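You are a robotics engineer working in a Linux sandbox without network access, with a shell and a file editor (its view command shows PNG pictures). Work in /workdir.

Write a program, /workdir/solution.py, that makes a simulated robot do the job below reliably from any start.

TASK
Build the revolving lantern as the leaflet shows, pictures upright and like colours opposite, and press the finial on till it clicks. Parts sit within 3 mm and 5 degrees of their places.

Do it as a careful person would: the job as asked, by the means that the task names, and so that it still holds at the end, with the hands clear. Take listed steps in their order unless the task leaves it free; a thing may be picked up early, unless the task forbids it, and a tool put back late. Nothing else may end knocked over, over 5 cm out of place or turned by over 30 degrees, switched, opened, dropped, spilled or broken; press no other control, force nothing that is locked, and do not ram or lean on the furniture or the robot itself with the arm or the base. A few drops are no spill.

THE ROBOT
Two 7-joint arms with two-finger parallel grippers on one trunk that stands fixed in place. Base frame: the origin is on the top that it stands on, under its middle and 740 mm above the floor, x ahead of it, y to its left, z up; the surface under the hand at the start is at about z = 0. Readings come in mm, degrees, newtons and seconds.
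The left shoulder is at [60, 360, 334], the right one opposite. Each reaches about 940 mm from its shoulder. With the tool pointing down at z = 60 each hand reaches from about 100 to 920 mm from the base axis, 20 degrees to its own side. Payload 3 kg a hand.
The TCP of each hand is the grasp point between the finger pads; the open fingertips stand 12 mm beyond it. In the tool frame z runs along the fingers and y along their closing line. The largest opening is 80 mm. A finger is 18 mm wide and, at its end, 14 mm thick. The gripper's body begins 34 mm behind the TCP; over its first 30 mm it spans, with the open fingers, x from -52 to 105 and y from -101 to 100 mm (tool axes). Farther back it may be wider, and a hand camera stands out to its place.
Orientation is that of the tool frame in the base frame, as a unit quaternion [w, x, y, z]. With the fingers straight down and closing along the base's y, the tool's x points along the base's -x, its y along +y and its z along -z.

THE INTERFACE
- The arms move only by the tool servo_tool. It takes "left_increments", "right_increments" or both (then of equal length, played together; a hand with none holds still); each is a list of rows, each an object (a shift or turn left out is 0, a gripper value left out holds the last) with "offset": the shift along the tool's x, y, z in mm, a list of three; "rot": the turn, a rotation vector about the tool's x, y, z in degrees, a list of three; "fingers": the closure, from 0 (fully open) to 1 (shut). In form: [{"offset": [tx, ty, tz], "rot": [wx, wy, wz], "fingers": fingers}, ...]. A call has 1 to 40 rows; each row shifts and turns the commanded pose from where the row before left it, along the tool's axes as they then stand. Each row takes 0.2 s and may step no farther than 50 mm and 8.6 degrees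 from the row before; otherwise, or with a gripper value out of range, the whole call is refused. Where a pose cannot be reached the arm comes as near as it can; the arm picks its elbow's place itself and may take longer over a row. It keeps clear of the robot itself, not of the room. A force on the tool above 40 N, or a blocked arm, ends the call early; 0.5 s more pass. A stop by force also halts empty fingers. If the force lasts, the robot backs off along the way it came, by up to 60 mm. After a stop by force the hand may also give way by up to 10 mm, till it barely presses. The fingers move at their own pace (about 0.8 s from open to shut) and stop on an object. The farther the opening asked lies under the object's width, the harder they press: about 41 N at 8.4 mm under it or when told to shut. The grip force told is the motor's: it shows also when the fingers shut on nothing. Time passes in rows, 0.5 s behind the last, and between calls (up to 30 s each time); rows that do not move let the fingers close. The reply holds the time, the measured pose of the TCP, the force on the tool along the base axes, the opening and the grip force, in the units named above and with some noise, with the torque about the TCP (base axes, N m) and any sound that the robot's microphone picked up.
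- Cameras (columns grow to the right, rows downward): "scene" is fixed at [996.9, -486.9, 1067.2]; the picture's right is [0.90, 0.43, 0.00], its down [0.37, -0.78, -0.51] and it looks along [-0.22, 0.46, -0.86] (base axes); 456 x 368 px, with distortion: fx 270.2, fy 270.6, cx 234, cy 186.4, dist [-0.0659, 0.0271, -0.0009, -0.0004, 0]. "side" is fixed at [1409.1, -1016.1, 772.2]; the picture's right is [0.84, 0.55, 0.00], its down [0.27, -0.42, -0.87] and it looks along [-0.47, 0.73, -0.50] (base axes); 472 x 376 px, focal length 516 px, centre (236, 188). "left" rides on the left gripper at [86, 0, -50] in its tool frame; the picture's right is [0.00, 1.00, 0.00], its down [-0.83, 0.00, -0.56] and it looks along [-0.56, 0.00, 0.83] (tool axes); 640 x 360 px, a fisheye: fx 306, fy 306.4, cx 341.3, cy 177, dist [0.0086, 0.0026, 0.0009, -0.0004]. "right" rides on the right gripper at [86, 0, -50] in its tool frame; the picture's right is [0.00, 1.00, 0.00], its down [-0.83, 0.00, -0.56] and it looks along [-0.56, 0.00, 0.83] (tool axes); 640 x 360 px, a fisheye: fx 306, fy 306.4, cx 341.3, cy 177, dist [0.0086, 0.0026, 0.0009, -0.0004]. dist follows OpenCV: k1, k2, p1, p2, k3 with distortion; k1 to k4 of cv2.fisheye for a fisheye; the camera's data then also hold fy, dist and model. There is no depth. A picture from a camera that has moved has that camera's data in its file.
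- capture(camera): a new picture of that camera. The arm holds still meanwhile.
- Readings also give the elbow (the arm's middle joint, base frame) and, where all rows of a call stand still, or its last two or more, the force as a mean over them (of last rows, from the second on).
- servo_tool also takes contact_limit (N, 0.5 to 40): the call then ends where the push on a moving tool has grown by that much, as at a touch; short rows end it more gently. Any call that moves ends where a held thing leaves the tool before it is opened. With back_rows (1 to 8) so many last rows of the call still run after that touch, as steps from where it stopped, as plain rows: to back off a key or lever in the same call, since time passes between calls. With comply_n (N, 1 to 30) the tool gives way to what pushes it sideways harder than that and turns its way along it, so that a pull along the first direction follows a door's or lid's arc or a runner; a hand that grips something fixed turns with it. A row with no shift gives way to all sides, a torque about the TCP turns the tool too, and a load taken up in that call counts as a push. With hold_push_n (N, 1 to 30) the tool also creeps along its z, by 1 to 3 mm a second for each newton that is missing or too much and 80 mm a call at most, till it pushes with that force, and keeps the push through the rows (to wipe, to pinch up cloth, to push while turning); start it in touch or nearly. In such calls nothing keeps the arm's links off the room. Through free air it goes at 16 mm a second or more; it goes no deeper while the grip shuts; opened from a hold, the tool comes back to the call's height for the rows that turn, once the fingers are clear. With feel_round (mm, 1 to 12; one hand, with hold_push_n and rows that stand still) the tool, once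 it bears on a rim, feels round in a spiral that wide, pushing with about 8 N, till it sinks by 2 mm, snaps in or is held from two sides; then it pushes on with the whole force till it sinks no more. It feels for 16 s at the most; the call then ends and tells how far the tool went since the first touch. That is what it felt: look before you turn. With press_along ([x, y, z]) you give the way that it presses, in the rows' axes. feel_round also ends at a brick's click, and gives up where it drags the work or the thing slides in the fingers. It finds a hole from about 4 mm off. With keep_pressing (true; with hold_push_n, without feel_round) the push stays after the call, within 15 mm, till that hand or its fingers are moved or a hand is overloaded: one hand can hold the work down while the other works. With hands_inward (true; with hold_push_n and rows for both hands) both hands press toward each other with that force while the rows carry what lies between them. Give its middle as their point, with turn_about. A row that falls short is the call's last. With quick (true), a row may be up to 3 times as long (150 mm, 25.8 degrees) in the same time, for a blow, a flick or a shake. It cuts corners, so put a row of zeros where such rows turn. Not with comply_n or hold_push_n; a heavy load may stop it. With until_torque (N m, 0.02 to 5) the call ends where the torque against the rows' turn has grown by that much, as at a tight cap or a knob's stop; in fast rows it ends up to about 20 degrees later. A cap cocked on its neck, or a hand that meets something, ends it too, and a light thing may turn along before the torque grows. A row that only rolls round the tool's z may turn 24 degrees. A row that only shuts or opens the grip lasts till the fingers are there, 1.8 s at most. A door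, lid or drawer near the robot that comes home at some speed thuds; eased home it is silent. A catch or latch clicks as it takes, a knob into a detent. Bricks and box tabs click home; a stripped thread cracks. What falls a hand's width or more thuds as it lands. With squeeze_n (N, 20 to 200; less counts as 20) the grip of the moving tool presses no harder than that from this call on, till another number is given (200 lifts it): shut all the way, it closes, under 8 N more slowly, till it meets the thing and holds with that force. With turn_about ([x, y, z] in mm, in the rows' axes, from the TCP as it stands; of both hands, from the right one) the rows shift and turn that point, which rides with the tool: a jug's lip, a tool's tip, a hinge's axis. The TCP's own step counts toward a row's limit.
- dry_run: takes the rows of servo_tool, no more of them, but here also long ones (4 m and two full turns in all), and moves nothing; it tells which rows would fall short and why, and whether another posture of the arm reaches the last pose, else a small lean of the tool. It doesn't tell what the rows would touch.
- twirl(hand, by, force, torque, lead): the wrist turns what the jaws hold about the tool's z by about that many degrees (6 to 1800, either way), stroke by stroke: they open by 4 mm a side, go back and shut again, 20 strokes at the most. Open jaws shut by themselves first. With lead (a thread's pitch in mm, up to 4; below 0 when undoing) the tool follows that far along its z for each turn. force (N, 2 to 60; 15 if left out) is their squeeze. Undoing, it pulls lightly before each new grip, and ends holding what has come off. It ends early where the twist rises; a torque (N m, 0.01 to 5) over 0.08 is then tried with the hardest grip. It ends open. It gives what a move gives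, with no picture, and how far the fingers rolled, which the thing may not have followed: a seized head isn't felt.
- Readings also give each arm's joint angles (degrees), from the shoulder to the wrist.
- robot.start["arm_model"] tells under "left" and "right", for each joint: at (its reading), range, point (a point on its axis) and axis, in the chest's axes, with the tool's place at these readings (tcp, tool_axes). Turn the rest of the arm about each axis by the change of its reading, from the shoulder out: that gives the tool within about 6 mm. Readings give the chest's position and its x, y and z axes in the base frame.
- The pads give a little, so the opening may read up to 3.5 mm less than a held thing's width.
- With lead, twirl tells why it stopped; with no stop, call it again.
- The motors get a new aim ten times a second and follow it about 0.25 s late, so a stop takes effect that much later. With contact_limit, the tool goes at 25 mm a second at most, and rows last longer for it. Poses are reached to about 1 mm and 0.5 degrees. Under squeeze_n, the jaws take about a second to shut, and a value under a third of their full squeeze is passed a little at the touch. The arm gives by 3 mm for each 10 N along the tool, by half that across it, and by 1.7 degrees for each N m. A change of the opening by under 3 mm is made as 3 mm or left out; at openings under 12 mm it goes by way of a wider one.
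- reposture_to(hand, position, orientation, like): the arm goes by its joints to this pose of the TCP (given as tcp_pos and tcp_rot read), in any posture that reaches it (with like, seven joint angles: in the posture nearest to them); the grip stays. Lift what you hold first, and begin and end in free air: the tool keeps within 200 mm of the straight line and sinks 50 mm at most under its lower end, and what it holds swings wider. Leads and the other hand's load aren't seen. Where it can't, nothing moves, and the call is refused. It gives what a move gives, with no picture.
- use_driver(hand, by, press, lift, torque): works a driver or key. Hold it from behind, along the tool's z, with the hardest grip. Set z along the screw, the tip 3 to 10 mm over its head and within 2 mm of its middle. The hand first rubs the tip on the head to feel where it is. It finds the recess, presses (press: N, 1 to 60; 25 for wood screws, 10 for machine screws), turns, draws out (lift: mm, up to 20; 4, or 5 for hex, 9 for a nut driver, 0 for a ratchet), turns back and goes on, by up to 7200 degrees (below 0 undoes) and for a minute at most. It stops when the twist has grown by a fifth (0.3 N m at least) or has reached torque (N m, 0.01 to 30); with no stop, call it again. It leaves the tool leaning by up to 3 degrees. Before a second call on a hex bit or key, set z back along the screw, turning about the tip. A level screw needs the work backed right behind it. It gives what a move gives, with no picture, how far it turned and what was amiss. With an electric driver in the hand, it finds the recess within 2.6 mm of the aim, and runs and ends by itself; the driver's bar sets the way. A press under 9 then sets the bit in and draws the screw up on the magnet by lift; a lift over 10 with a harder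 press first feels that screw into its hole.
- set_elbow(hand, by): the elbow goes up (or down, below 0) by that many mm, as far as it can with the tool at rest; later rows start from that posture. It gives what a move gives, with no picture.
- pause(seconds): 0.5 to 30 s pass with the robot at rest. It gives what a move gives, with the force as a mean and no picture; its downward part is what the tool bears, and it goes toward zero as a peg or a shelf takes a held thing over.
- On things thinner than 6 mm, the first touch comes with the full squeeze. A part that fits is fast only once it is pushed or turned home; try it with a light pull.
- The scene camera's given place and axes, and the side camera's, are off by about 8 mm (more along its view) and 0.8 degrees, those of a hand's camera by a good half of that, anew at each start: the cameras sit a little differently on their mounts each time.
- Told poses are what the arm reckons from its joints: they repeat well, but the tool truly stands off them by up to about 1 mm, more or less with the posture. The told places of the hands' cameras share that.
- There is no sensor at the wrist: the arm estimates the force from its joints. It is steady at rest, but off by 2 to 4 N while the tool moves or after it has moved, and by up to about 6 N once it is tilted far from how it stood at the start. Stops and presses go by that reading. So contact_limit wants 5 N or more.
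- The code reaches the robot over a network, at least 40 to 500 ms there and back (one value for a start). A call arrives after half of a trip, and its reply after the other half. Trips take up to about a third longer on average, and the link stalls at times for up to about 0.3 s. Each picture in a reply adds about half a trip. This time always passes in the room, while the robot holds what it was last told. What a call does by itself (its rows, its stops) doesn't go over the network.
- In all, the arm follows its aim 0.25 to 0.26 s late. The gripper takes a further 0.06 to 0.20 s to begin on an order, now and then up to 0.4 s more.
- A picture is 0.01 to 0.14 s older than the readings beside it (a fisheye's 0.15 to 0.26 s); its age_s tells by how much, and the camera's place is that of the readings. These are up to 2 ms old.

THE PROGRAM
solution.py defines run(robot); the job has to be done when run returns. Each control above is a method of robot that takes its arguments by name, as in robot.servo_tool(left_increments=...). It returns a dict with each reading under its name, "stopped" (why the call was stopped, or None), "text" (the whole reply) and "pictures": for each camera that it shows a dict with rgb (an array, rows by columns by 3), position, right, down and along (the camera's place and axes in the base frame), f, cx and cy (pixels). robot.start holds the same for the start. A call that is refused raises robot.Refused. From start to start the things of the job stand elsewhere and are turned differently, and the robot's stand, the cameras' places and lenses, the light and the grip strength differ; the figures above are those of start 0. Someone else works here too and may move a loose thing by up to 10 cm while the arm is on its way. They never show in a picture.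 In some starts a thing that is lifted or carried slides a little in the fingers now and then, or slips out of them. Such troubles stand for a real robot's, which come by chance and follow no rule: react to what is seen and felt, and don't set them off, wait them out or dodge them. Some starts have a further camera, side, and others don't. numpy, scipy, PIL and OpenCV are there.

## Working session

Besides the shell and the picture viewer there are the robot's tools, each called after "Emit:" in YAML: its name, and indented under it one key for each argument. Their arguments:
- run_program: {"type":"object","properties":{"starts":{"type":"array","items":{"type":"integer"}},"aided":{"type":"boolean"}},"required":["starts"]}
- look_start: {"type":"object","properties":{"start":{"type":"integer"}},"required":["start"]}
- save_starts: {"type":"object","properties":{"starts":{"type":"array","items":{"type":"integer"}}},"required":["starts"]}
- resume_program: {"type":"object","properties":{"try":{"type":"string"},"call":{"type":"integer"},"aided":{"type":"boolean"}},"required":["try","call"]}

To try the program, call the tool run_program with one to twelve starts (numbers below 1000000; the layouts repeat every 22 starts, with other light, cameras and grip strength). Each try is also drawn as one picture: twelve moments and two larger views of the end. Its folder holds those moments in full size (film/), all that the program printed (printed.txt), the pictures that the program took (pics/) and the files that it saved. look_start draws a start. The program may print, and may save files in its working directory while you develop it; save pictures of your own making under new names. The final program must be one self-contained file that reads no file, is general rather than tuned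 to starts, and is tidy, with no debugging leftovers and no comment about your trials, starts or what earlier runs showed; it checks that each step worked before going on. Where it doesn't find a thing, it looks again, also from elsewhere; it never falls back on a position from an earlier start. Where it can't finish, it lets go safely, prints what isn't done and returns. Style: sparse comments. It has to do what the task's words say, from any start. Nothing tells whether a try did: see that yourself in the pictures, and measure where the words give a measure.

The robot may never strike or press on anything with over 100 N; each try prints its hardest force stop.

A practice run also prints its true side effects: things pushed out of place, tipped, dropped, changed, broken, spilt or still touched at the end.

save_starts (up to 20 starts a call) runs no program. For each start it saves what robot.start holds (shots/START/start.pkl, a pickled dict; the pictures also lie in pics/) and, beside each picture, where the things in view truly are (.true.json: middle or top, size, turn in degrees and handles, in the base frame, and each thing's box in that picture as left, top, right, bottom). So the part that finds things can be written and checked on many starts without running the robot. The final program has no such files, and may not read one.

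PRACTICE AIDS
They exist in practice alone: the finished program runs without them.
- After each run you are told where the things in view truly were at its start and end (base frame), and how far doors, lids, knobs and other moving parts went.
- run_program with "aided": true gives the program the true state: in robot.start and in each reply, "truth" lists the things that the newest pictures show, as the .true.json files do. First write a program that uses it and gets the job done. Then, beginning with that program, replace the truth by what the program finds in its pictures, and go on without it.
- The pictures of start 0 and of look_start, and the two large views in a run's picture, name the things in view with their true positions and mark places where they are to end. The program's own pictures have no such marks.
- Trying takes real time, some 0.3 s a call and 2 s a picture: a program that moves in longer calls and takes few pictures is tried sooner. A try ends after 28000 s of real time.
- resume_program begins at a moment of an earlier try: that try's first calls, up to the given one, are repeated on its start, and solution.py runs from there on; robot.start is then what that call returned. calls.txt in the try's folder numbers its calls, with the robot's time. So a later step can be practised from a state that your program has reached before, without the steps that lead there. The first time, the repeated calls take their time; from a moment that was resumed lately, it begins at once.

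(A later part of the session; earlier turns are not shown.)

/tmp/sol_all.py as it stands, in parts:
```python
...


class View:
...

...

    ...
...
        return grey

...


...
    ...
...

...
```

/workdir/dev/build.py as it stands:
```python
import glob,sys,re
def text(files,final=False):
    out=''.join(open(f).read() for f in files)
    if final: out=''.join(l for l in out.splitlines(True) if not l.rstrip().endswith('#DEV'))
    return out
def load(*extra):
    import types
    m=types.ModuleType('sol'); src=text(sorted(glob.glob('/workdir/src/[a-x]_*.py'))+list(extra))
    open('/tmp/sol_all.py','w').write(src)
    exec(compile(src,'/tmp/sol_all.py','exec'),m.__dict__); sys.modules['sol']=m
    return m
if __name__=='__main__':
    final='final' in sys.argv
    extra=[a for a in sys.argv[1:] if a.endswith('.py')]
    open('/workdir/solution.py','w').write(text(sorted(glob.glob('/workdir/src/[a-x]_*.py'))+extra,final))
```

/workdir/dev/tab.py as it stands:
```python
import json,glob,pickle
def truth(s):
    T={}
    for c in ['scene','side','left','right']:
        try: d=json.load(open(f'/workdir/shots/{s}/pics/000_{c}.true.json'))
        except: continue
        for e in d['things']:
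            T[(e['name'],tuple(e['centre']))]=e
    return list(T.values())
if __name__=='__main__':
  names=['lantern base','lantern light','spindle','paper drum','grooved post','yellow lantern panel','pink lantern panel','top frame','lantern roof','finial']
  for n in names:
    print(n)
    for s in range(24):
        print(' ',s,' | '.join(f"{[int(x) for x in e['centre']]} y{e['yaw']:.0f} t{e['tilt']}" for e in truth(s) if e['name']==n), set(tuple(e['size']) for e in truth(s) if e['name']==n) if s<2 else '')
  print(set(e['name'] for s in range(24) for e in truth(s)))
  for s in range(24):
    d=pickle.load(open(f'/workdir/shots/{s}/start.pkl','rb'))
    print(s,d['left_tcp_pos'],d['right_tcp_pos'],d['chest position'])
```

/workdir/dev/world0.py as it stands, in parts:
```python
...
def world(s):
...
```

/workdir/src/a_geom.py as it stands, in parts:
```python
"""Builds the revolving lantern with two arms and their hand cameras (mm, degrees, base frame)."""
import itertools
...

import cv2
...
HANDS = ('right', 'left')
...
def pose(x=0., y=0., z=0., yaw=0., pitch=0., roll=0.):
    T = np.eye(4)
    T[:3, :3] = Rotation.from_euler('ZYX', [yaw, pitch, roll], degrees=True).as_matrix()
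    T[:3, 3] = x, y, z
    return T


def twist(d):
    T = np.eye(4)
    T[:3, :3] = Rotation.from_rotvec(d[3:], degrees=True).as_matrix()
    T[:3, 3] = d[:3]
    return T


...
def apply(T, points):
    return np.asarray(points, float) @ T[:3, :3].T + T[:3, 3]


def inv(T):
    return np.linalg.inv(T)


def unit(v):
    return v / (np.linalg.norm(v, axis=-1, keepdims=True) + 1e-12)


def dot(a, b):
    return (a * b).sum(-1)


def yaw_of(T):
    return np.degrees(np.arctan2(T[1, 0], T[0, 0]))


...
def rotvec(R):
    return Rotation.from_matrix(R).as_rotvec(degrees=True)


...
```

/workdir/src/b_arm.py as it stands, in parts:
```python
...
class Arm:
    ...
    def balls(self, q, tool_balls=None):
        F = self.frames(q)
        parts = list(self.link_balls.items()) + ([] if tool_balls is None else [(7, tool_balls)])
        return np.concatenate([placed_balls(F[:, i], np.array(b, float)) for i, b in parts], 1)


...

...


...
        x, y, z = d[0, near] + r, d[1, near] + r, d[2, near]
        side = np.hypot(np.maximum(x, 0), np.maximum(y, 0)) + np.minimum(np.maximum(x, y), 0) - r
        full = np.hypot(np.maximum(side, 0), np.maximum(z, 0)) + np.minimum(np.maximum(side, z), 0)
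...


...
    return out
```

View /workdir/view/v.png

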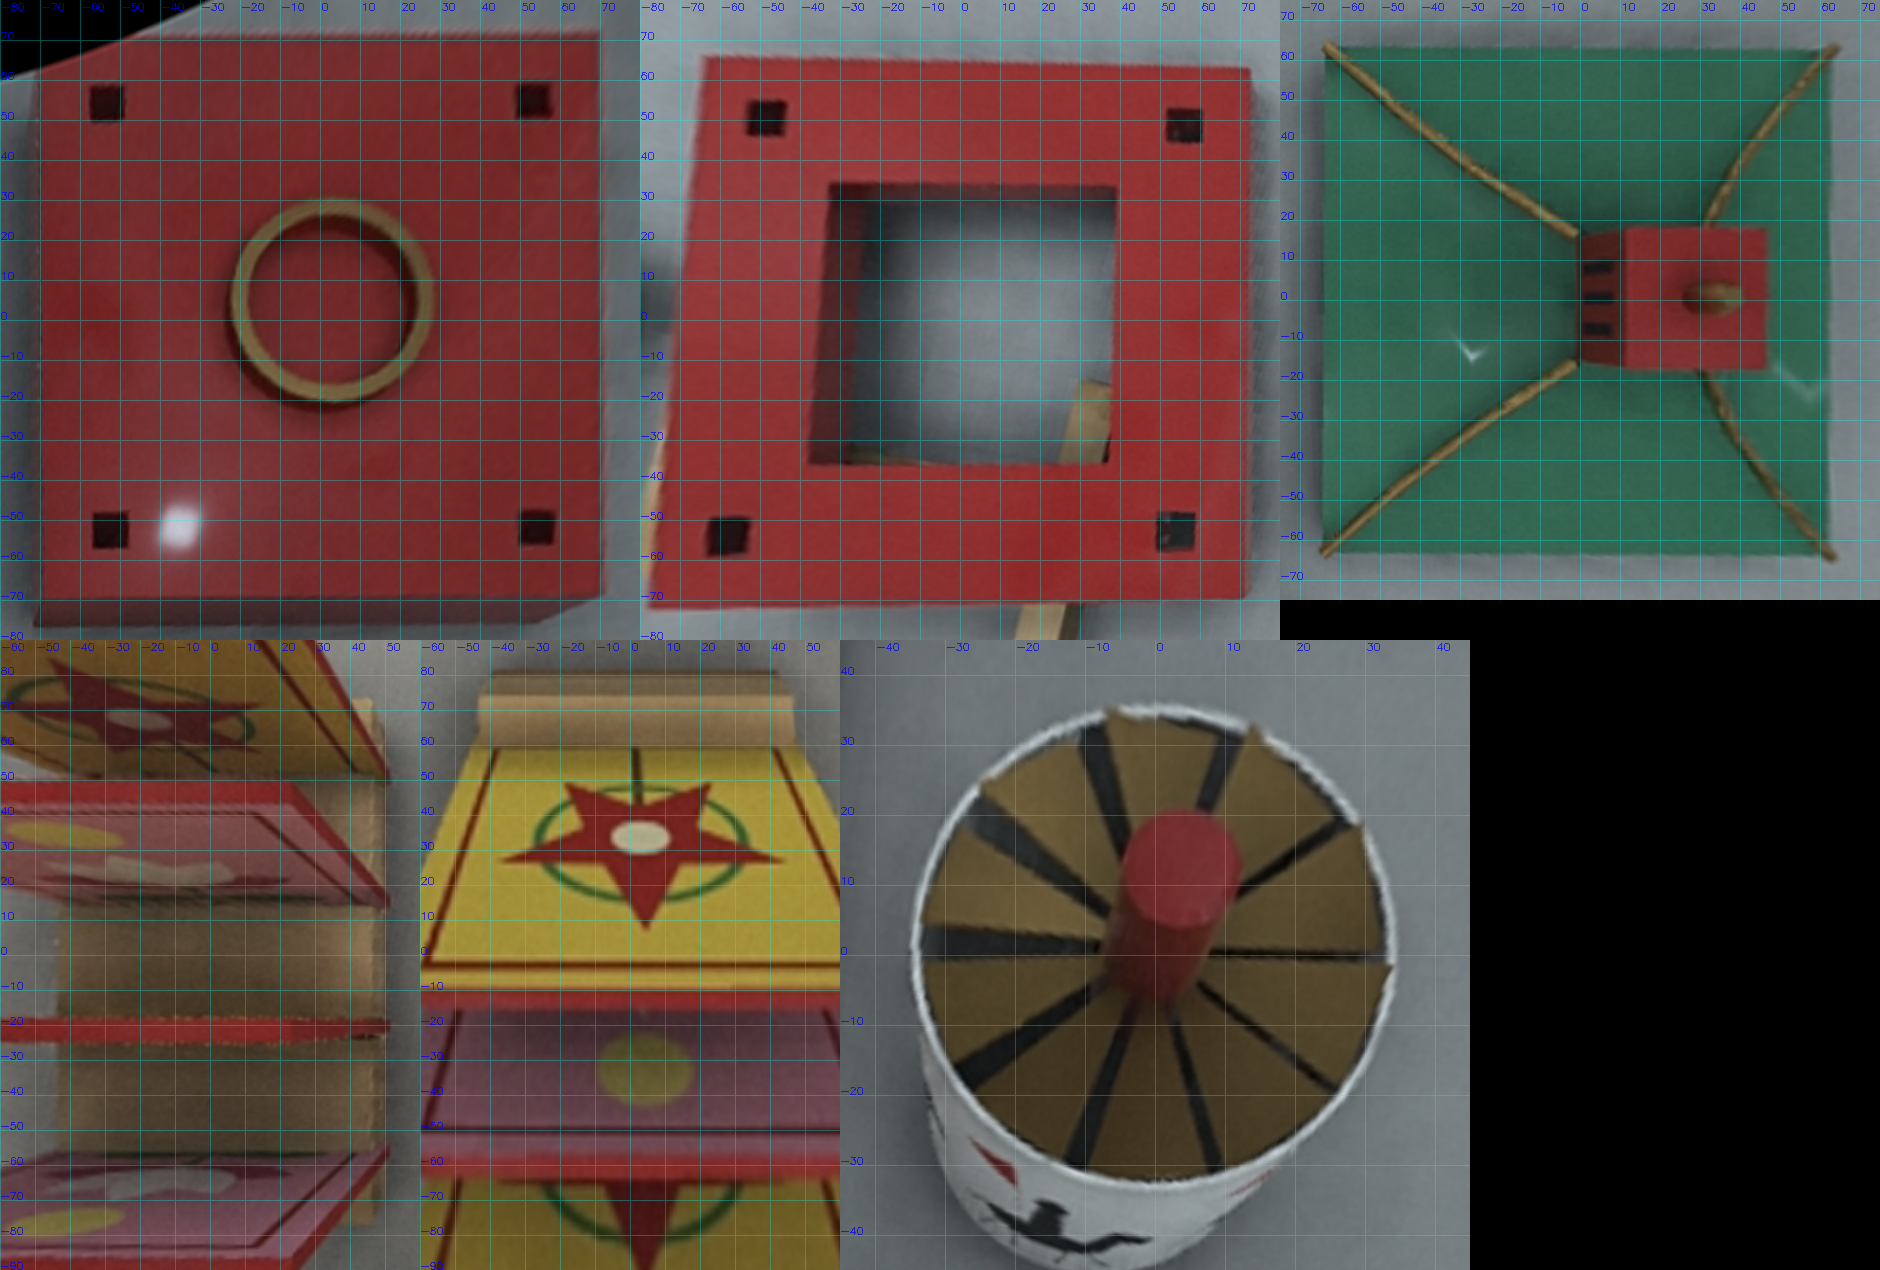

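```bash
cd /workdir; cat > src/c_parts.py <<'E'


# ---------------------------------------------------------------- parts

def box(hx, hy, z0, z1, x=0., y=0., paint=None):
    return Solid('box', pose(x, y, (z0 + z1) / 2), np.array([hx, hy, (z1 - z0) / 2]), paint)


def rod(r, z0, z1, paint=None):
    return box(r, r, z0, z1, paint=paint)._replace(form='rod')


def ball(r, z, paint=None):
    return box(r, r, z - r, z + r, paint=paint)._replace(form='ball')


def slope(x0, z0, x1, z1, half_width, paint=None):
    T = pose((x0 + x1) / 2, 0, (z0 + z1) / 2, pitch=np.degrees(np.arctan2(x1 - x0, z1 - z0)))
    return Solid('box', T, np.array([2, half_width, np.hypot(x1 - x0, z1 - z0) / 2]), paint)


CORNERS = ((53, 53), (-53, 53), (-53, -53), (53, -53))
POST_SLOTS = (-40, 0, 40, 80)
PANEL_SLOTS = (-54, -18, 18, 54)

# A part has its origin in the middle of its lowest face; the outlines of painted solids are looked for.
SHAPES = {
    'base': [box(70, 70, 0, 18, paint='red'), rod(24.5, 18, 21.8, 'red'), rod(24.5, 21.8, 22, 'gold')]
    + [box(4.5, 4.5, 18, 18.05, x, y, 'dark') for x, y in CORNERS],
    'light': [rod(20, 0, 16.5), rod(20, 16.5, 18, 'cream'), rod(3.3, 18, 18.05, 'dark')],
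    'spindle': [rod(3, 0, 81, 'wood'), rod(7, 12, 27, 'wood')],
    'drum': [rod(34, 0, 54), rod(33, 54, 54.1, 'fan'), rod(7, 54, 72, 'red')],
    'post': [box(4, 4, 0, 132, paint='wood'), box(8, 8, 11, 121, paint='wood')],
    'panel': [box(48, 2, 0, 109, paint='print')],
    'frame': [box(70, 17.5, 0, 12, 0, s, 'red') for s in (-52.5, 52.5)]
    + [box(17.5, 70, 0, 12, s, 0, 'red') for s in (-52.5, 52.5)]
    + [box(4.5, 4.5, 12, 12.05, x, y, 'dark') for x, y in CORNERS],
    'roof': [box(34, 34, 0, 10), box(63, 63, 10, 12, paint='green'), box(50, 50, 12, 19, paint='green'),
             box(31, 31, 19, 29, paint='green'), box(13, 13, 36, 54, paint='red'), rod(3, 54, 62, 'gold')],
    'finial': [ball(10.5, 9.5, 'wood'), ball(6.5, 23.5, 'wood')],
    'post stand': [box(100, 30, 0, 18, paint='wood')],
    'panel stand': [box(45, 75, 0, 26, paint='wood')],
    'leaflet': [slope(95, 1, -55, 264, 210, 'paper'), slope(-94, 0, -57, 262, 128),
                box(96, 210, 0, 4, paint='paper')],
}


def solids_of(kind, T):
    return [s._replace(pose=T @ s.pose) for s in SHAPES[kind]]
E
python - <<'E'
s=open('/workdir/src/b_arm.py').read()
i=s.index('class Solids:')
s=s[:i]+'''Solid = namedtuple('Solid', 'form pose half paint')


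def clearances(solids, balls, cap=60.):
    """Gap between each ball (x, y, z, radius) and the nearest solid."""
    flat = balls.reshape(-1, 4).T.astype(np.float32)
    best = np.full(flat.shape[1], cap, np.float32)
    for s in solids:
        R, origin = s.pose[:3, :3].astype(np.float32), s.pose[:3, 3:].astype(np.float32)
        d = np.abs(R.T @ (flat[:3] - origin)) - s.half[:, None].astype(np.float32)
        near = np.flatnonzero(np.maximum(np.maximum(d[0], d[1]), d[2]) - flat[3] < best)
        r = 0 if s.form == 'box' else s.half[0]
        x, y, z = d[0, near] + r, d[1, near] + r, d[2, near]
        side = np.hypot(np.maximum(x, 0), np.maximum(y, 0)) + np.minimum(np.maximum(x, y), 0) - r
        full = np.hypot(np.maximum(side, 0), np.maximum(z, 0)) + np.minimum(np.maximum(side, z), 0)
        if s.form == 'ball':
            full = np.sqrt(x * x + y * y + (z + r)**2) - r
        best[near] = np.minimum(best[near], full - flat[3, near])
    return best.reshape(balls.shape[:-1])


def cast(solids, eye, rays):
    """Distance along each ray to each solid; inf where it misses."""
    out = np.full((len(solids), len(rays)), np.inf)
    for row, s in zip(out, solids):
        o, d = (eye - s.pose[:3, 3]) @ s.pose[:3, :3], rays @ s.pose[:3, :3] + 1e-12
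        enter, leave = ((-np.sign(d) * s.half - o) / d).max(1), ((np.sign(d) * s.half - o) / d).min(1)
        if s.form != 'box':
            n = 2 if s.form == 'rod' else 3
            a, b = dot(d[:, :n], d[:, :n]), d[:, :n] @ o[:n]
            root = b * b - a * (o[:n] @ o[:n] - s.half[0]**2)
            half = np.sign(root) * np.sqrt(np.abs(root))
            enter, leave = np.maximum(enter, (-b - half) / a), np.minimum(leave, (-b + half) / a)
        hit = (enter < leave) & (enter > 0)
        row[hit] = enter[hit]
    return out
'''
open('/workdir/src/b_arm.py','w').write(s)
s=open('/workdir/src/a_geom.py').read()
s=s.replace("import itertools\n","import itertools\nfrom collections import namedtuple\n")
open('/workdir/src/a_geom.py','w').write(s)
E
cat > src/d_view.py <<'E'


# ---------------------------------------------------------------- pictures

def ramp(x, start, end):
    return np.clip((x - start) / (end - start), 0, 1)


def likeness(paint, rgb):
    """How well colours, given relative to the table's grey, match a paint (0 to 1)."""
    r, g, b = np.moveaxis(np.maximum(rgb, .05), -1, 0)
    warm, blue, bright = np.log(r / g), np.log(b / g), np.maximum(r, g)
    if paint == 'red':
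        return ramp(warm, .4, .75) * ramp(blue, -.35, -.2) * ramp(bright, .3, .45)
    if paint == 'green':
        return ramp(warm, -.15, -.35)
    if paint in ('wood', 'gold', 'fan'):
        return ramp(blue, -.1, -.22) * ramp(warm, 0, .08) * ramp(warm, .8, .55)
    if paint == 'cream':
        return ramp(bright, 1.15, 1.4) * ramp(blue, -.02, -.06) * ramp(warm, .2, .1)
    if paint == 'dark':
        return ramp(bright, .95, .65)
    if paint == 'print':
        return np.maximum(ramp(warm, .25, .4), ramp(blue, -.5, -.65))
    return ramp(np.hypot(warm, blue), .2, .1) * ramp(bright, .5, .7)


class View:
    """A picture from a hand's fisheye camera."""

    def __init__(self, picture, hand, tool, gap):
        self.hand, self.tool, self.rgb = hand, tool, picture['rgb']
        self.told = np.eye(4)
        self.told[:3, :3] = Rotation.from_matrix(
            np.array([picture['right'], picture['down'], picture['along']], float).T).as_matrix()
        self.told[:3, 3] = picture['position']
        self.pose = self.told
        self.focal = np.array([picture['f'], picture.get('fy', picture['f'])])
        self.centre = np.array([picture['cx'], picture['cy']])
        self.lens = np.r_[picture['dist'][3::-1], 1]
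        self.size = np.array(self.rgb.shape[1::-1])
        self.fingers = [s._replace(pose=tool @ s.pose) for y in (-1, 1) for s in (
            box(9.5, 8, -8, 13, 0, y * (gap / 2 + 7.5)), box(11, 14, -36, -8, 0, y * (gap / 2 + 15)))]
        self.image, self.maps = None, {}

    @property
    def eye(self):
        return self.pose[:3, 3]

    def project(self, points):
        X = (points - self.eye) @ self.pose[:3, :3]
        r = np.hypot(X[..., 0], X[..., 1]) + 1e-9
        angle = np.minimum(np.arctan2(r, X[..., 2]), 1.5)
        return X[..., :2] * (angle * np.polyval(self.lens, angle**2) / r)[..., None] * self.focal + self.centre

    def local_rays(self, pixels):
        x = (pixels - self.centre) / self.focal
        angle = radius = np.linalg.norm(x, axis=-1) + 1e-9
        for _ in range(4):
            angle = radius / np.polyval(self.lens, angle**2)
        return np.concatenate([x * (np.sin(angle) / radius)[..., None], np.cos(angle)[..., None]], -1)

    def rays(self, pixels):
        return self.local_rays(pixels) @ self.pose[:3, :3].T

    def shows(self, pixels, margin=3):
        inside = ((pixels > margin) & (pixels < self.size - 1 - margin)).all(-1)
        return inside & (np.linalg.norm((pixels - self.centre) / self.focal, axis=-1) < 1.04)

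    def sees(self, points, solids=(), slack=3.):
        distance = np.linalg.norm(points - self.eye, axis=1)
        first = cast(self.fingers + list(solids), self.eye, unit(points - self.eye)).min(0)
        return self.shows(self.project(points)) & (first > distance - slack)

    def read(self, image, pixels):
        pixels = pixels.astype(np.float32)
        return cv2.remap(image, pixels[..., 0], pixels[..., 1], cv2.INTER_LINEAR, borderMode=cv2.BORDER_REPLICATE)

    def colours(self, points):
        return self.read(self.image, self.project(points)[None])[0]

    def balance(self, grey):
        """Scales the colours by the table's grey, or by the one given if too little of the table shows."""
        table = grid(np.arange(660, 930, 10), np.arange(-550, 450, 10), [0])
        pixels = self.project(table)
        seen = self.read(self.rgb, pixels[None])[0][self.sees(table)].astype(float)
        seen = seen[np.ptp(seen, axis=1) < .2 * seen.max(1)]
        if len(seen) > 150:
            grey = np.median(seen, 0)
        self.image = cv2.GaussianBlur((self.rgb / grey).astype(np.float32), (0, 0), .6)
        return grey

    def map(self, paint):
        if paint not in self.maps:
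            self.maps[paint] = likeness(paint, self.image).astype(np.float32)
        return self.maps[paint]


def grid(*axes):
    return np.array(list(itertools.product(*axes)), float)


def ray_miss(p1, r1, p2, r2):
    """How far two rays pass each other (about in pixels), and how far along each they do."""
    n = np.cross(r1, r2)
    square, apart = dot(n, n) + 1e-12, p2 - p1
    d1, d2 = dot(np.cross(apart, r2), n) / square, dot(np.cross(apart, r1), n) / square
    return 300 * dot(apart, n) / np.sqrt(square) / np.hypot(d1, d2), d1, d2


def calibrate(views):
    """How each camera really sits on its hand, from the features that the views share."""
    sift, features = cv2.SIFT_create(contrastThreshold=.015, enable_precise_upscale=True), []
    for v in views:
        points, marks = sift.detectAndCompute(cv2.cvtColor(v.rgb, cv2.COLOR_RGB2GRAY), None)
        small = np.array([p.size < 8 for p in points])
        features.append((v.local_rays(np.array([p.pt for p in points])[small]),
                         np.sqrt(marks / marks.sum(1, keepdims=True))[small]))
    told, pairs = np.array([v.told for v in views]), []
    for i, j in itertools.combinations(range(len(views)), 2):
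        (a, marks_a), (b, marks_b) = features[i], features[j]
        unlike = np.sqrt(np.maximum(0, 2 - 2 * marks_a @ marks_b.T))
        m, n = np.nonzero(unlike < .6)
        miss, d1, d2 = ray_miss(told[i, :3, 3], a[m] @ told[i, :3, :3].T, told[j, :3, 3], b[n] @ told[j, :3, :3].T)
        off = (np.abs(miss) > 8) | (np.minimum(d1, d2) < 120)
        unlike[m[off], n[off]] = 2
        best, (first, second) = unlike.argmin(1), np.partition(unlike, 1, 1)[:, :2].T
        sure = (first < .45) & (first < .75 * second) & (unlike.argmin(0)[best] == np.arange(len(a)))
        pairs += [(i, j, *a[k], *b[best[k]]) for k in np.flatnonzero(sure)]
    pairs = np.array(pairs)
    i, j = pairs[:, :2].T.astype(int)
    hands = [HANDS.index(v.hand) for v in views]
    spread = np.array([[5, 5, 5, .5, .5, .5]] * 2 + [[.4, .4, .4, .04, .04, .04]] * len(views))

    def residuals(x, scale):
        d = x.reshape(-1, 6) * spread
        d = d[hands] + d[2:]
        eyes = told[:, :3, 3] + (told[:, :3, :3] @ d[:, :3, None])[..., 0]
        R = told[:, :3, :3] @ Rotation.from_rotvec(d[:, 3:], degrees=True).as_matrix()
        miss = ray_miss(eyes[i], np.einsum('nab,nb->na', R[i], pairs[:, 2:5]),
                        eyes[j], np.einsum('nab,nb->na', R[j], pairs[:, 5:8]))[0]
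        return np.r_[np.sign(miss) * np.sqrt(np.log1p((miss / scale)**2)) * scale / .4, x]

    x = np.zeros(spread.size)
    for scale in (3, 1, .5):
        x = least_squares(residuals, x, args=(scale,), max_nfev=8).x
    return {hand: twist(d) for hand, d in zip(HANDS, x.reshape(-1, 6) * spread)}
E
cat > dev/data.py <<'E'
import glob,os,pickle,numpy as np
from sol import *
def rundir(s): return [d for d in sorted(glob.glob(f'/workdir/runs/0[01][069]_start{s}')) if os.path.exists(d+'/log.pkl')][-1]
CAM=np.eye(4); CAM[:3,3]=86,0,-50
def survey(s,run=None):
    run=run or rundir(s); L=pickle.load(open(run+'/log.pkl','rb')); V=[]
    for tag,h,r in L:
        if not h: continue
        p=r['pictures'][h]
        a=np.radians(34.25); C=CAM.copy(); C[:3,:3]=np.array([[0,1,0],[-np.cos(a),0,-np.sin(a)],[-np.sin(a),0,np.cos(a)]]).T
        v=View(p,h,np.eye(4),80); v=View(p,h,v.told@inv(C),80); V.append(v)
    fn=run+'/M2.pkl'
    if os.path.exists(fn): M=pickle.load(open(fn,'rb'))
    else: M=calibrate(V); pickle.dump(M,open(fn,'wb'))
    g=np.array([128.]*3)
    for v in V: v.pose=v.told@M[v.hand]; g=v.balance(g)
    return V
E
cd dev; python - <<'E'
import build; build.load()
from data import *
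import time
for s in range(22):
    t=time.time(); V=survey(s); M=pickle.load(open(rundir(s)+'/M2.pkl','rb')); M0=pickle.load(open(rundir(s)+'/M.pkl','rb'))
    print(s,f'{time.time()-t:.1f}',*[np.round(np.r_[M[h][:3,3],rotvec(M[h][:3,:3])]-M0[h],2) for h in HANDS])
E
```

```text
0 3.9 [-0.04  0.43 -0.43  0.03  0.    0.01] [-0.42  0.25 -0.31  0.03  0.02 -0.01]
1 4.6 [-0.31 -0.14  0.28 -0.    0.02  0.03] [-0.9  -0.91  0.95 -0.04  0.06  0.04]
2 4.5 [ 0.27 -0.16  0.31  0.   -0.02  0.01] [-0.19 -0.41  0.35 -0.05  0.01  0.01]
3 4.7 [ 0.08 -0.83  1.6  -0.   -0.02  0.04] [ 0.74 -0.13  1.19  0.06 -0.09  0.06]
4 5.1 [ 0.7   0.07  0.21  0.01 -0.04 -0.07] [-0.24  0.37 -0.12  0.01  0.03 -0.05]
5 6.1 [ 0.02 -0.05  0.57  0.01 -0.    0.  ] [ 0.69 -0.7   0.2  -0.03 -0.03 -0.03]
6 2.9 [ 0.12 -0.45  0.19 -0.05 -0.01 -0.03] [-0.35 -0.56  0.05 -0.08  0.04 -0.06]
7 4.2 [-0.32  0.92 -1.58  0.03  0.02  0.02] [ 0.6   0.95 -1.67  0.02 -0.04  0.02]
8 4.3 [ 0.05  0.87 -1.07  0.02 -0.01  0.02] [-0.05 -0.3  -0.61 -0.09 -0.01  0.  ]
9 5.0 [-0.27  0.21  0.08  0.06  0.02  0.07] [ 0.92  0.37 -0.26  0.03 -0.04 -0.  ]
10 4.1 [-0.11 -0.31 -0.09 -0.02  0.01 -0.01] [-0.16  0.25  0.01  0.03  0.01 -0.01]
11 5.0 [ 0.05 -0.27  0.37 -0.03 -0.01  0.06] [-0.81 -0.83  0.46 -0.06  0.04 -0.03]
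12 3.8 [-0.06 -0.41  0.78 -0.03  0.02 -0.04] [ 0.05 -0.41  0.02 -0.03 -0.   -0.01]
13 4.2 [-0.24 -0.46  0.92 -0.03  0.02  0.01] [ 0.37 -0.38  0.39 -0.01 -0.03 -0.01]
14 2.5 [-0.01 -0.38  1.3   0.03 -0.01  0.01] [-0.44  0.03  1.54  0.09  0.04  0.05]
15 4.0 [-0.25 -0.11  0.03 -0.02  0.02  0.02] [-0.77 -0.46  0.51 -0.05  0.06  0.01]
16 3.6 [-0.07  0.03  0.02  0.    0.02 -0.03] [-0.42  0.27 -0.5   0.03  0.05 -0.07]
17 3.3 [ 0.08  0.09  0.01  0.04 -0.    0.  ] [ 0.07  0.33  0.17  0.04 -0.01  0.  ]
18 3.8 [-0.14 -0.11  0.29  0.02  0.03 -0.08] [-0.5   0.29 -0.48  0.01  0.05 -0.06]
19 3.6 [-0.25  0.56 -0.77  0.04  0.03 -0.01] [-0.24  0.64 -0.15  0.04  0.01  0.01]
20 5.4 [ 0.2  -1.07  1.9  -0.04 -0.01  0.01] [ 0.3  -0.52  1.95 -0.   -0.02  0.02]
21 3.9 [ 0.15 -0.02 -0.08 -0.05 -0.02 -0.01] [-0.37  0.43 -0.49  0.01  0.04 -0.03]
```

```bash
cd /workdir; cat > src/e_find.py <<'E'


# ---------------------------------------------------------------- finding parts

def spots(paint, weight, z, points):
    return [(paint, z, x, y, weight / len(points)) for x, y in points]


def circle(r, n=12, x=0.):
    a = np.arange(n) * 2 * np.pi / n
    return np.c_[x + r * np.cos(a), r * np.sin(a)]


def outline(hx, hy, n=5):
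    t = np.linspace(-.85, .85, n)
    return np.vstack([grid(t * hx, (-hy, hy)), grid((-hx, hx), t * hy)])


ALONG = np.linspace(-200, 200, 15)
# Turns to try, and the colours expected (weight over 0) or not (under 0) around a part on the table.
PROBES = {
    'base': (range(0, 90, 5), spots('red', .5, 18, outline(63, 63)) + spots('red', .5, 18, outline(30, 30, 3))
             + spots('red', -.7, 18, outline(82, 82))),
    'frame': (range(0, 90, 5), spots('red', .5, 24, outline(62, 62)) + spots('red', .5, 24, outline(43, 43))
              + spots('red', -.6, 24, outline(82, 82)) + spots('red', -.6, 24, outline(15, 15, 2))),
    'roof': (range(0, 90, 5), spots('green', .7, 12, outline(57, 57)) + spots('red', .3, 54, circle(7, 6))
             + spots('green', -.7, 12, outline(71, 71))),
    'light': ([0], spots('cream', 1, 18, np.vstack([circle(9), circle(16)])) + spots('cream', -1, 18, circle(27))),
    'drum': ([0], spots('fan', .7, 54, circle(24, 17)) + spots('red', .5, 72, circle(3, 4))
             + spots('fan', -.5, 54, circle(41, 17))),
    'finial': (range(0, 360, 15), spots('wood', .5, 10, circle(7, 8)) + spots('wood', .5, 6, circle(3.5, 6, 13))
               + spots('wood', -.8, 10, circle(28, 16, 4)) + spots('wood', -.4, 10, circle(15, 8)[2:7])
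               + spots('red', -1, 10, circle(16, 8, 4)) + spots('green', -1, 10, circle(16, 8, 4))),
    'post stand': (range(0, 360, 3), spots('wood', .7, 18, outline(94, 24, 7))
                   + spots('wood', .3, 120, grid(POST_SLOTS, [0])) + spots('wood', -.7, 18, outline(110, 40, 7))),
    'panel stand': (range(0, 180, 4), spots('print', .4, 110, grid((-40, -20, 0, 20, 40), PANEL_SLOTS))
                    + spots('print', .6, 54, grid((-40, -20, 0, 20, 40), PANEL_SLOTS))
                    + spots('print', -.7, 110, outline(60, 68)) + spots('red', -.5, 18, outline(30, 36))),
    'leaflet': ([a + b for a in (0, 180) for b in np.arange(-15, 15.1, 1.5)],
                spots('edge', .4, 264, grid([-55], ALONG)) + spots('edge', -.2, 264, grid((-69, -41), ALONG))
                + spots('edge', .3, 2, outline(96, 210, 7)) + spots('edge', -.2, 2, outline(110, 224, 7))
                + [p for z in (54, 120, 200) for y, w in ((210, .1), (224, -.07))
                   for p in spots('edge', w, z, grid([95 - .57 * z], (-y, y)))]),
}


class Maps:
    """Several views laid over each other on level planes."""
    CELL, MARGIN = 2, 120

    def __init__(self, views, solids, x_range=(440, 960), y_range=(-680, 980)):
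        self.views, self.layers, self.planes = views, {}, {}
        self.xs, self.ys = (np.arange(*r, self.CELL, dtype=np.float32) for r in (x_range, y_range))
        self.depths = []
        for v in views:
            pixels = np.stack(np.meshgrid(*(np.arange(0, n + 4, 4.) for n in v.size)), -1)
            depth = cast(v.fingers + solids, v.eye, v.rays(pixels.reshape(-1, 2))).min(0).reshape(pixels.shape[:2])
            self.depths.append(np.where(v.shows(pixels), np.minimum(depth, 650), 0).astype(np.float32))

    def layer(self, paint, z):
        if z not in self.planes:
            points = np.stack(np.meshgrid(self.xs, self.ys, [z]), -1)[:, :, 0]
            self.planes[z] = []
            for v, depth in zip(self.views, self.depths):
                pixels, distance = v.project(points).astype(np.float32), np.linalg.norm(points - v.eye, axis=-1)
                weight = (v.read(depth, pixels / 4) > distance - 5) * np.minimum(300 / distance, 1)
                self.planes[z].append((pixels, weight.astype(np.float32)))
        if (paint, z) not in self.layers:
            total = sum(v.read(v.map(paint), p) * w for v, (p, w) in zip(self.views, self.planes[z]))
            mean = total / (sum(w for _, w in self.planes[z]) + .1)
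            mean = cv2.GaussianBlur(cv2.dilate(mean, np.ones((3, 3))) if paint == 'edge' else mean, (0, 0), .8)
            self.layers[paint, z] = np.pad(mean, self.MARGIN)
        return self.layers[paint, z]

    def find(self, kind, count=1, apart=40):
        """The best places for a part, as (score, pose on the table)."""
        yaws, probes = PROBES[kind]
        best = np.full((len(self.ys), len(self.xs)), -9, np.float32)
        turn = np.zeros_like(best)
        for yaw in yaws:
            score, R = np.zeros_like(best), pose(yaw=yaw)[:2, :2]
            for paint, z, x, y, weight in probes:
                i, j = np.rint(R @ [x, y] / self.CELL).astype(int) + self.MARGIN
                score = cv2.scaleAdd(self.layer(paint, z)[j:j + len(self.ys), i:i + len(self.xs)], weight, score)
            turn[score > best] = yaw
            best = np.maximum(best, score)
        found = []
        for _ in range(count):
            j, i = np.unravel_index(best.argmax(), best.shape)
            found.append((float(best[j, i]), pose(self.xs[i], self.ys[j], 0, turn[j, i])))
            best[np.hypot(self.xs - self.xs[i], self.ys[:, None] - self.ys[j]) < apart] = -9
        return found
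E
python - <<'E'
s=open('/workdir/src/d_view.py').read()
s=s.replace("""        if paint not in self.maps:
            self.maps[paint] = likeness(paint, self.image).astype(np.float32)
""","""        if paint == 'edge' and paint not in self.maps:
            level = np.log(self.image.min(2) + .1)
            steep = np.hypot(cv2.Sobel(level, -1, 1, 0), cv2.Sobel(level, -1, 0, 1))
            self.maps[paint] = cv2.dilate(ramp(steep, .1, .4), np.ones((3, 3)))
        elif paint not in self.maps:
            self.maps[paint] = likeness(paint, self.image).astype(np.float32)
""")
open('/workdir/src/d_view.py','w').write(s)
E
cd dev; cat > det.py <<'E'
import build,sys; build.load()
from data import *
from world0 import world
import time
for s in map(int,sys.argv[1:]) if sys.argv[1:] else range(22):
    V=survey(s); W=world(s); t=time.time(); M=Maps(V,[])
    L=M.find('leaflet',4,300); t1=time.time()-t
    print(s,' '.join(f'{sc:.2f}({T[0,3]:.0f},{T[1,3]:.0f},{yaw_of(T):.0f})' for sc,T in L),'T',[(T[:2,3].round().tolist(),round(yaw_of(T))) for k,(kind,T) in W.items() if kind=='leaflet'],f'{t1:.1f}s')
    M=Maps(V,[x for sc,T in L[:2] for x in solids_of('leaflet',T)],y_range=(-680,640)); out=[]
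    for k in ('base','frame','roof','light','drum','finial','post stand','panel stand'):
        (a,T),(b,_)=M.find(k,2,60 if k in('light','finial','drum') else 120); X=W[k][1]
        if k=='finial': X=pose(*apply(X,[0,0,9.5]),np.degrees(np.arctan2(X[1,2],X[0,2])))
        m={'finial':360,'post stand':360,'panel stand':180,'light':1,'drum':1}.get(k,90)
        out.append(f'{k[:6]} {a:.2f}/{b:.2f} e{np.linalg.norm((T-X)[:2,3]):.0f},{(yaw_of(T)-yaw_of(X)+m/2)%m-m/2:.0f}')
    print('  ',' | '.join(out),f'{time.time()-t:.1f}s',flush=True)
E
python det.py
```

```text
0 0.56(546,-316,0) 0.52(558,380,180) 0.41(542,-2,2) 0.36(826,-154,180) T [] 2.5s
   base 0.93/0.60 e1,4 | frame 0.96/0.67 e1,1 | roof 0.91/0.29 e2,2 | light 0.95/0.12 e0,0 | drum 1.11/0.47 e1,0 | finial 0.89/0.73 e8,179 | post s 0.88/0.63 e1,-1 | panel  0.64/0.31 e2,1 7.5s
1 0.52(546,-380,0) 0.51(558,378,180) 0.40(862,-458,0) 0.39(828,242,180) T [] 2.4s
   base 0.92/0.61 e3,2 | frame 0.93/0.58 e4,1 | roof 0.91/0.29 e3,-2 | light 0.94/0.19 e2,0 | drum 1.10/0.48 e1,0 | finial 0.89/0.74 e1,-3 | post s 0.83/0.63 e2,-2 | panel  0.66/0.27 e2,-1 6.8s
2 0.61(544,-460,2) 0.52(558,276,180) 0.43(542,-144,0) 0.39(860,-104,0) T [] 2.8s
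   base 0.92/0.59 e1,-1 | frame 0.90/0.65 e5,-2 | roof 0.91/0.29 e0,1 | light 0.95/0.14 e1,0 | drum 1.08/0.49 e1,0 | finial 0.87/0.79 e8,171 | post s 0.84/0.51 e1,-2 | panel  0.63/0.22 e3,-0 6.6s
3 0.50(544,-378,-3) 0.48(558,380,180) 0.39(548,36,3) 0.37(858,-428,0) T [([546.0, -381.0], -3)] 2.4s
   base 0.93/0.60 e1,1 | frame 0.95/0.54 e2,1 | roof 0.88/0.28 e0,2 | light 0.90/0.11 e1,0 | drum 0.94/0.46 e1,0 | finial 0.84/0.72 e3,-11 | post s 0.81/0.64 e1,-1 | panel  0.61/0.27 e2,-1 6.1s
4 0.61(546,-468,-2) 0.51(558,326,180) 0.39(858,-464,180) 0.38(552,-160,-2) T [([551.0, 770.0], 0)] 2.3s
   base 0.94/0.55 e1,0 | frame 0.91/0.63 e5,2 | roof 0.91/0.29 e0,0 | light 0.95/0.11 e0,0 | drum 1.06/0.47 e2,0 | finial 0.88/0.73 e6,17 | post s 0.84/0.65 e2,-2 | panel  0.64/0.22 e0,-1 5.9s
5 0.61(546,-470,0) 0.51(556,326,180) 0.40(860,-20,0) 0.39(860,-468,180) T [([545.0, -424.0], -1)] 2.9s
   base 0.92/0.62 e1,1 | frame 0.96/0.61 e1,2 | roof 0.91/0.29 e1,2 | light 0.96/0.16 e0,0 | drum 1.08/0.49 e1,0 | finial 0.91/0.73 e3,-3 | post s 0.85/0.65 e0,-0 | panel  0.62/0.22 e2,-0 6.5s
6 0.52(558,430,180) 0.51(548,-464,180) 0.42(548,-122,0) 0.40(858,-346,0) T [([551.0, -330.0], 0)] 2.4s
   base 0.94/0.60 e0,-1 | frame 0.93/0.64 e1,2 | roof 0.93/0.28 e1,1 | light 0.95/0.14 e1,0 | drum 1.08/0.49 e1,0 | finial 0.89/0.76 e4,11 | post s 0.84/0.64 e4,-0 | panel  0.64/0.32 e3,1 6.6s
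7 0.54(546,-444,2) 0.49(558,282,180) 0.42(542,-136,0) 0.37(862,44,0) T [] 2.5s
   base 0.93/0.61 e2,-3 | frame 0.94/0.60 e4,1 | roof 0.89/0.30 e2,2 | light 0.95/0.11 e2,0 | drum 0.88/0.48 e1,0 | finial 0.85/0.80 e4,-13 | post s 0.81/0.56 e3,1 | panel  0.61/0.21 e1,2 6.6s
8 0.55(556,482,-179) 0.54(550,-286,-2) 0.42(824,-150,180) 0.38(856,-468,-2) T [] 2.5s
   base 0.94/0.59 e1,-1 | frame 0.92/0.62 e4,1 | roof 0.91/0.29 e0,0 | light 0.96/0.14 e1,0 | drum 1.09/0.48 e1,0 | finial 0.89/0.75 e3,4 | post s 0.86/0.68 e3,1 | panel  0.62/0.46 e1,-0 6.8s
9 0.51(558,378,180) 0.48(548,-470,180) 0.42(862,-460,-2) 0.42(548,-170,0) T [([551.0, 820.0], 0)] 2.8s
   base 0.93/0.58 e1,1 | frame 0.94/0.66 e4,0 | roof 0.90/0.29 e1,1 | light 0.83/0.14 e1,0 | drum 1.11/0.57 e0,0 | finial 0.92/0.75 e2,10 | post s 0.85/0.64 e1,2 | panel  0.66/0.34 e1,2 7.4s
10 0.54(558,-372,-2) 0.52(558,378,180) 0.38(586,-26,-170) 0.36(856,-470,178) T [([556.0, -374.0], -2)] 2.6s
   base 0.90/0.57 e1,-2 | frame 0.88/0.58 e5,-1 | roof 0.93/0.29 e1,1 | light 0.93/0.15 e1,0 | drum 1.05/0.50 e1,0 | finial 0.89/0.73 e3,4 | post s 0.83/0.63 e1,-2 | panel  0.63/0.25 e2,1 6.9s
11 0.55(550,-314,-2) 0.51(556,380,180) 0.39(562,76,-179) 0.37(858,182,-2) T [([551.0, -315.0], -2)] 2.4s
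   base 0.90/0.60 e2,2 | frame 0.89/0.56 e3,-2 | roof 0.93/0.28 e0,-1 | light 0.93/0.14 e2,0 | drum 1.00/0.48 e2,0 | finial 0.89/0.76 e3,7 | post s 0.83/0.64 e1,0 | panel  0.67/0.32 e4,3 6.7s
12 0.52(558,378,180) 0.51(560,-370,3) 0.42(862,-468,0) 0.40(536,46,171) T [] 2.5s
   base 0.91/0.61 e1,3 | frame 0.96/0.63 e1,2 | roof 0.92/0.29 e2,1 | light 0.97/0.17 e1,0 | drum 1.09/0.48 e0,0 | finial 0.90/0.73 e6,-6 | post s 0.86/0.63 e1,1 | panel  0.65/0.26 e2,-0 6.6s
13 0.56(540,-470,0) 0.48(558,276,180) 0.42(898,286,178) 0.39(540,-170,0) T [([559.0, 280.0], -180)] 2.4s
   base 0.95/0.55 e1,3 | frame 0.91/0.65 e1,0 | roof 0.92/0.29 e1,1 | light 0.94/0.14 e1,0 | drum 1.08/0.53 e1,0 | finial 0.90/0.74 e4,11 | post s 0.83/0.51 e3,-1 | panel  0.68/0.23 e3,-1 6.2s
14 0.54(562,-428,6) 0.54(558,328,180) 0.40(522,-124,7) 0.39(858,-20,0) T [([551.0, 770.0], 0)] 2.6s
   base 0.93/0.55 e0,3 | frame 0.91/0.62 e6,-1 | roof 0.92/0.29 e1,-1 | light 0.94/0.15 e1,0 | drum 1.02/0.52 e1,0 | finial 0.90/0.84 e3,-10 | post s 0.82/0.64 e2,-1 | panel  0.66/0.18 e2,3 6.8s
15 0.50(574,-468,3) 0.50(556,276,180) 0.40(862,-360,0) 0.39(860,-34,0) T [([551.0, 720.0], 0)] 2.4s
   base 0.95/0.61 e1,-2 | frame 0.92/0.69 e3,1 | roof 0.89/0.29 e2,1 | light 0.96/0.20 e1,0 | drum 1.07/0.51 e1,0 | finial 0.90/0.75 e5,-14 | post s 0.85/0.51 e0,-1 | panel  0.65/0.20 e3,-0 6.9s
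16 0.55(542,-354,0) 0.52(558,378,180) 0.40(532,-46,3) 0.38(860,-366,0) T [] 2.7s
   base 0.90/0.64 e3,-2 | frame 0.94/0.61 e2,-1 | roof 0.91/0.29 e1,1 | light 0.95/0.10 e1,0 | drum 1.05/0.47 e2,0 | finial 0.93/0.77 e3,-2 | post s 0.85/0.63 e1,0 | panel  0.67/0.27 e2,1 7.3s
17 0.51(558,376,-179) 0.51(554,-470,180) 0.40(858,84,0) 0.39(548,-170,0) T [] 2.9s
   base 0.89/0.63 e2,0 | frame 0.91/0.54 e2,0 | roof 0.88/0.29 e2,-2 | light 0.94/0.16 e1,0 | drum 0.95/0.51 e1,0 | finial 0.87/0.73 e2,-9 | post s 0.83/0.63 e0,-1 | panel  0.66/0.34 e4,2 7.7s
18 0.56(554,-310,-3) 0.49(554,376,-179) 0.40(550,2,3) 0.39(862,190,0) T [([551.0, 820.0], 0)] 2.9s
   base 0.92/0.60 e1,-2 | frame 0.97/0.68 e3,0 | roof 0.90/0.29 e2,-2 | light 0.95/0.19 e2,0 | drum 1.12/0.49 e2,0 | finial 0.87/0.74 e8,-171 | post s 0.87/0.63 e2,-1 | panel  0.64/0.31 e2,-1 7.6s
19 0.57(594,-248,-3) 0.54(556,480,-179) 0.41(648,160,-9) 0.34(858,-470,0) T [([595.0, -250.0], -4)] 2.6s
   base 0.93/0.60 e2,1 | frame 0.92/0.66 e6,-2 | roof 0.92/0.29 e2,-1 | light 0.96/0.14 e0,0 | drum 1.11/0.50 e1,0 | finial 0.91/0.78 e4,-7 | post s 0.87/0.68 e3,0 | panel  0.68/0.53 e4,-1 7.3s
20 0.51(558,382,180) 0.49(546,-418,-2) 0.43(862,-464,0) 0.38(860,-100,0) T [([547.0, -370.0], -3)] 2.6s
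   base 0.91/0.59 e3,1 | frame 0.90/0.60 e3,-1 | roof 0.92/0.29 e1,0 | light 0.94/0.16 e2,0 | drum 0.99/0.48 e1,0 | finial 0.89/0.77 e6,-2 | post s 0.86/0.63 e2,-0 | panel  0.64/0.23 e2,-0 7.3s
21 0.57(560,-316,2) 0.52(558,382,180) 0.39(566,48,-177) 0.37(828,228,180) T [] 2.9s
   base 0.92/0.59 e1,-1 | frame 0.93/0.56 e4,-2 | roof 0.93/0.29 e1,-0 | light 0.94/0.17 e2,0 | drum 0.86/0.52 e1,0 | finial 0.89/0.75 e5,-5 | post s 0.82/0.64 e1,-0 | panel  0.66/0.30 e3,3 7.5s
```

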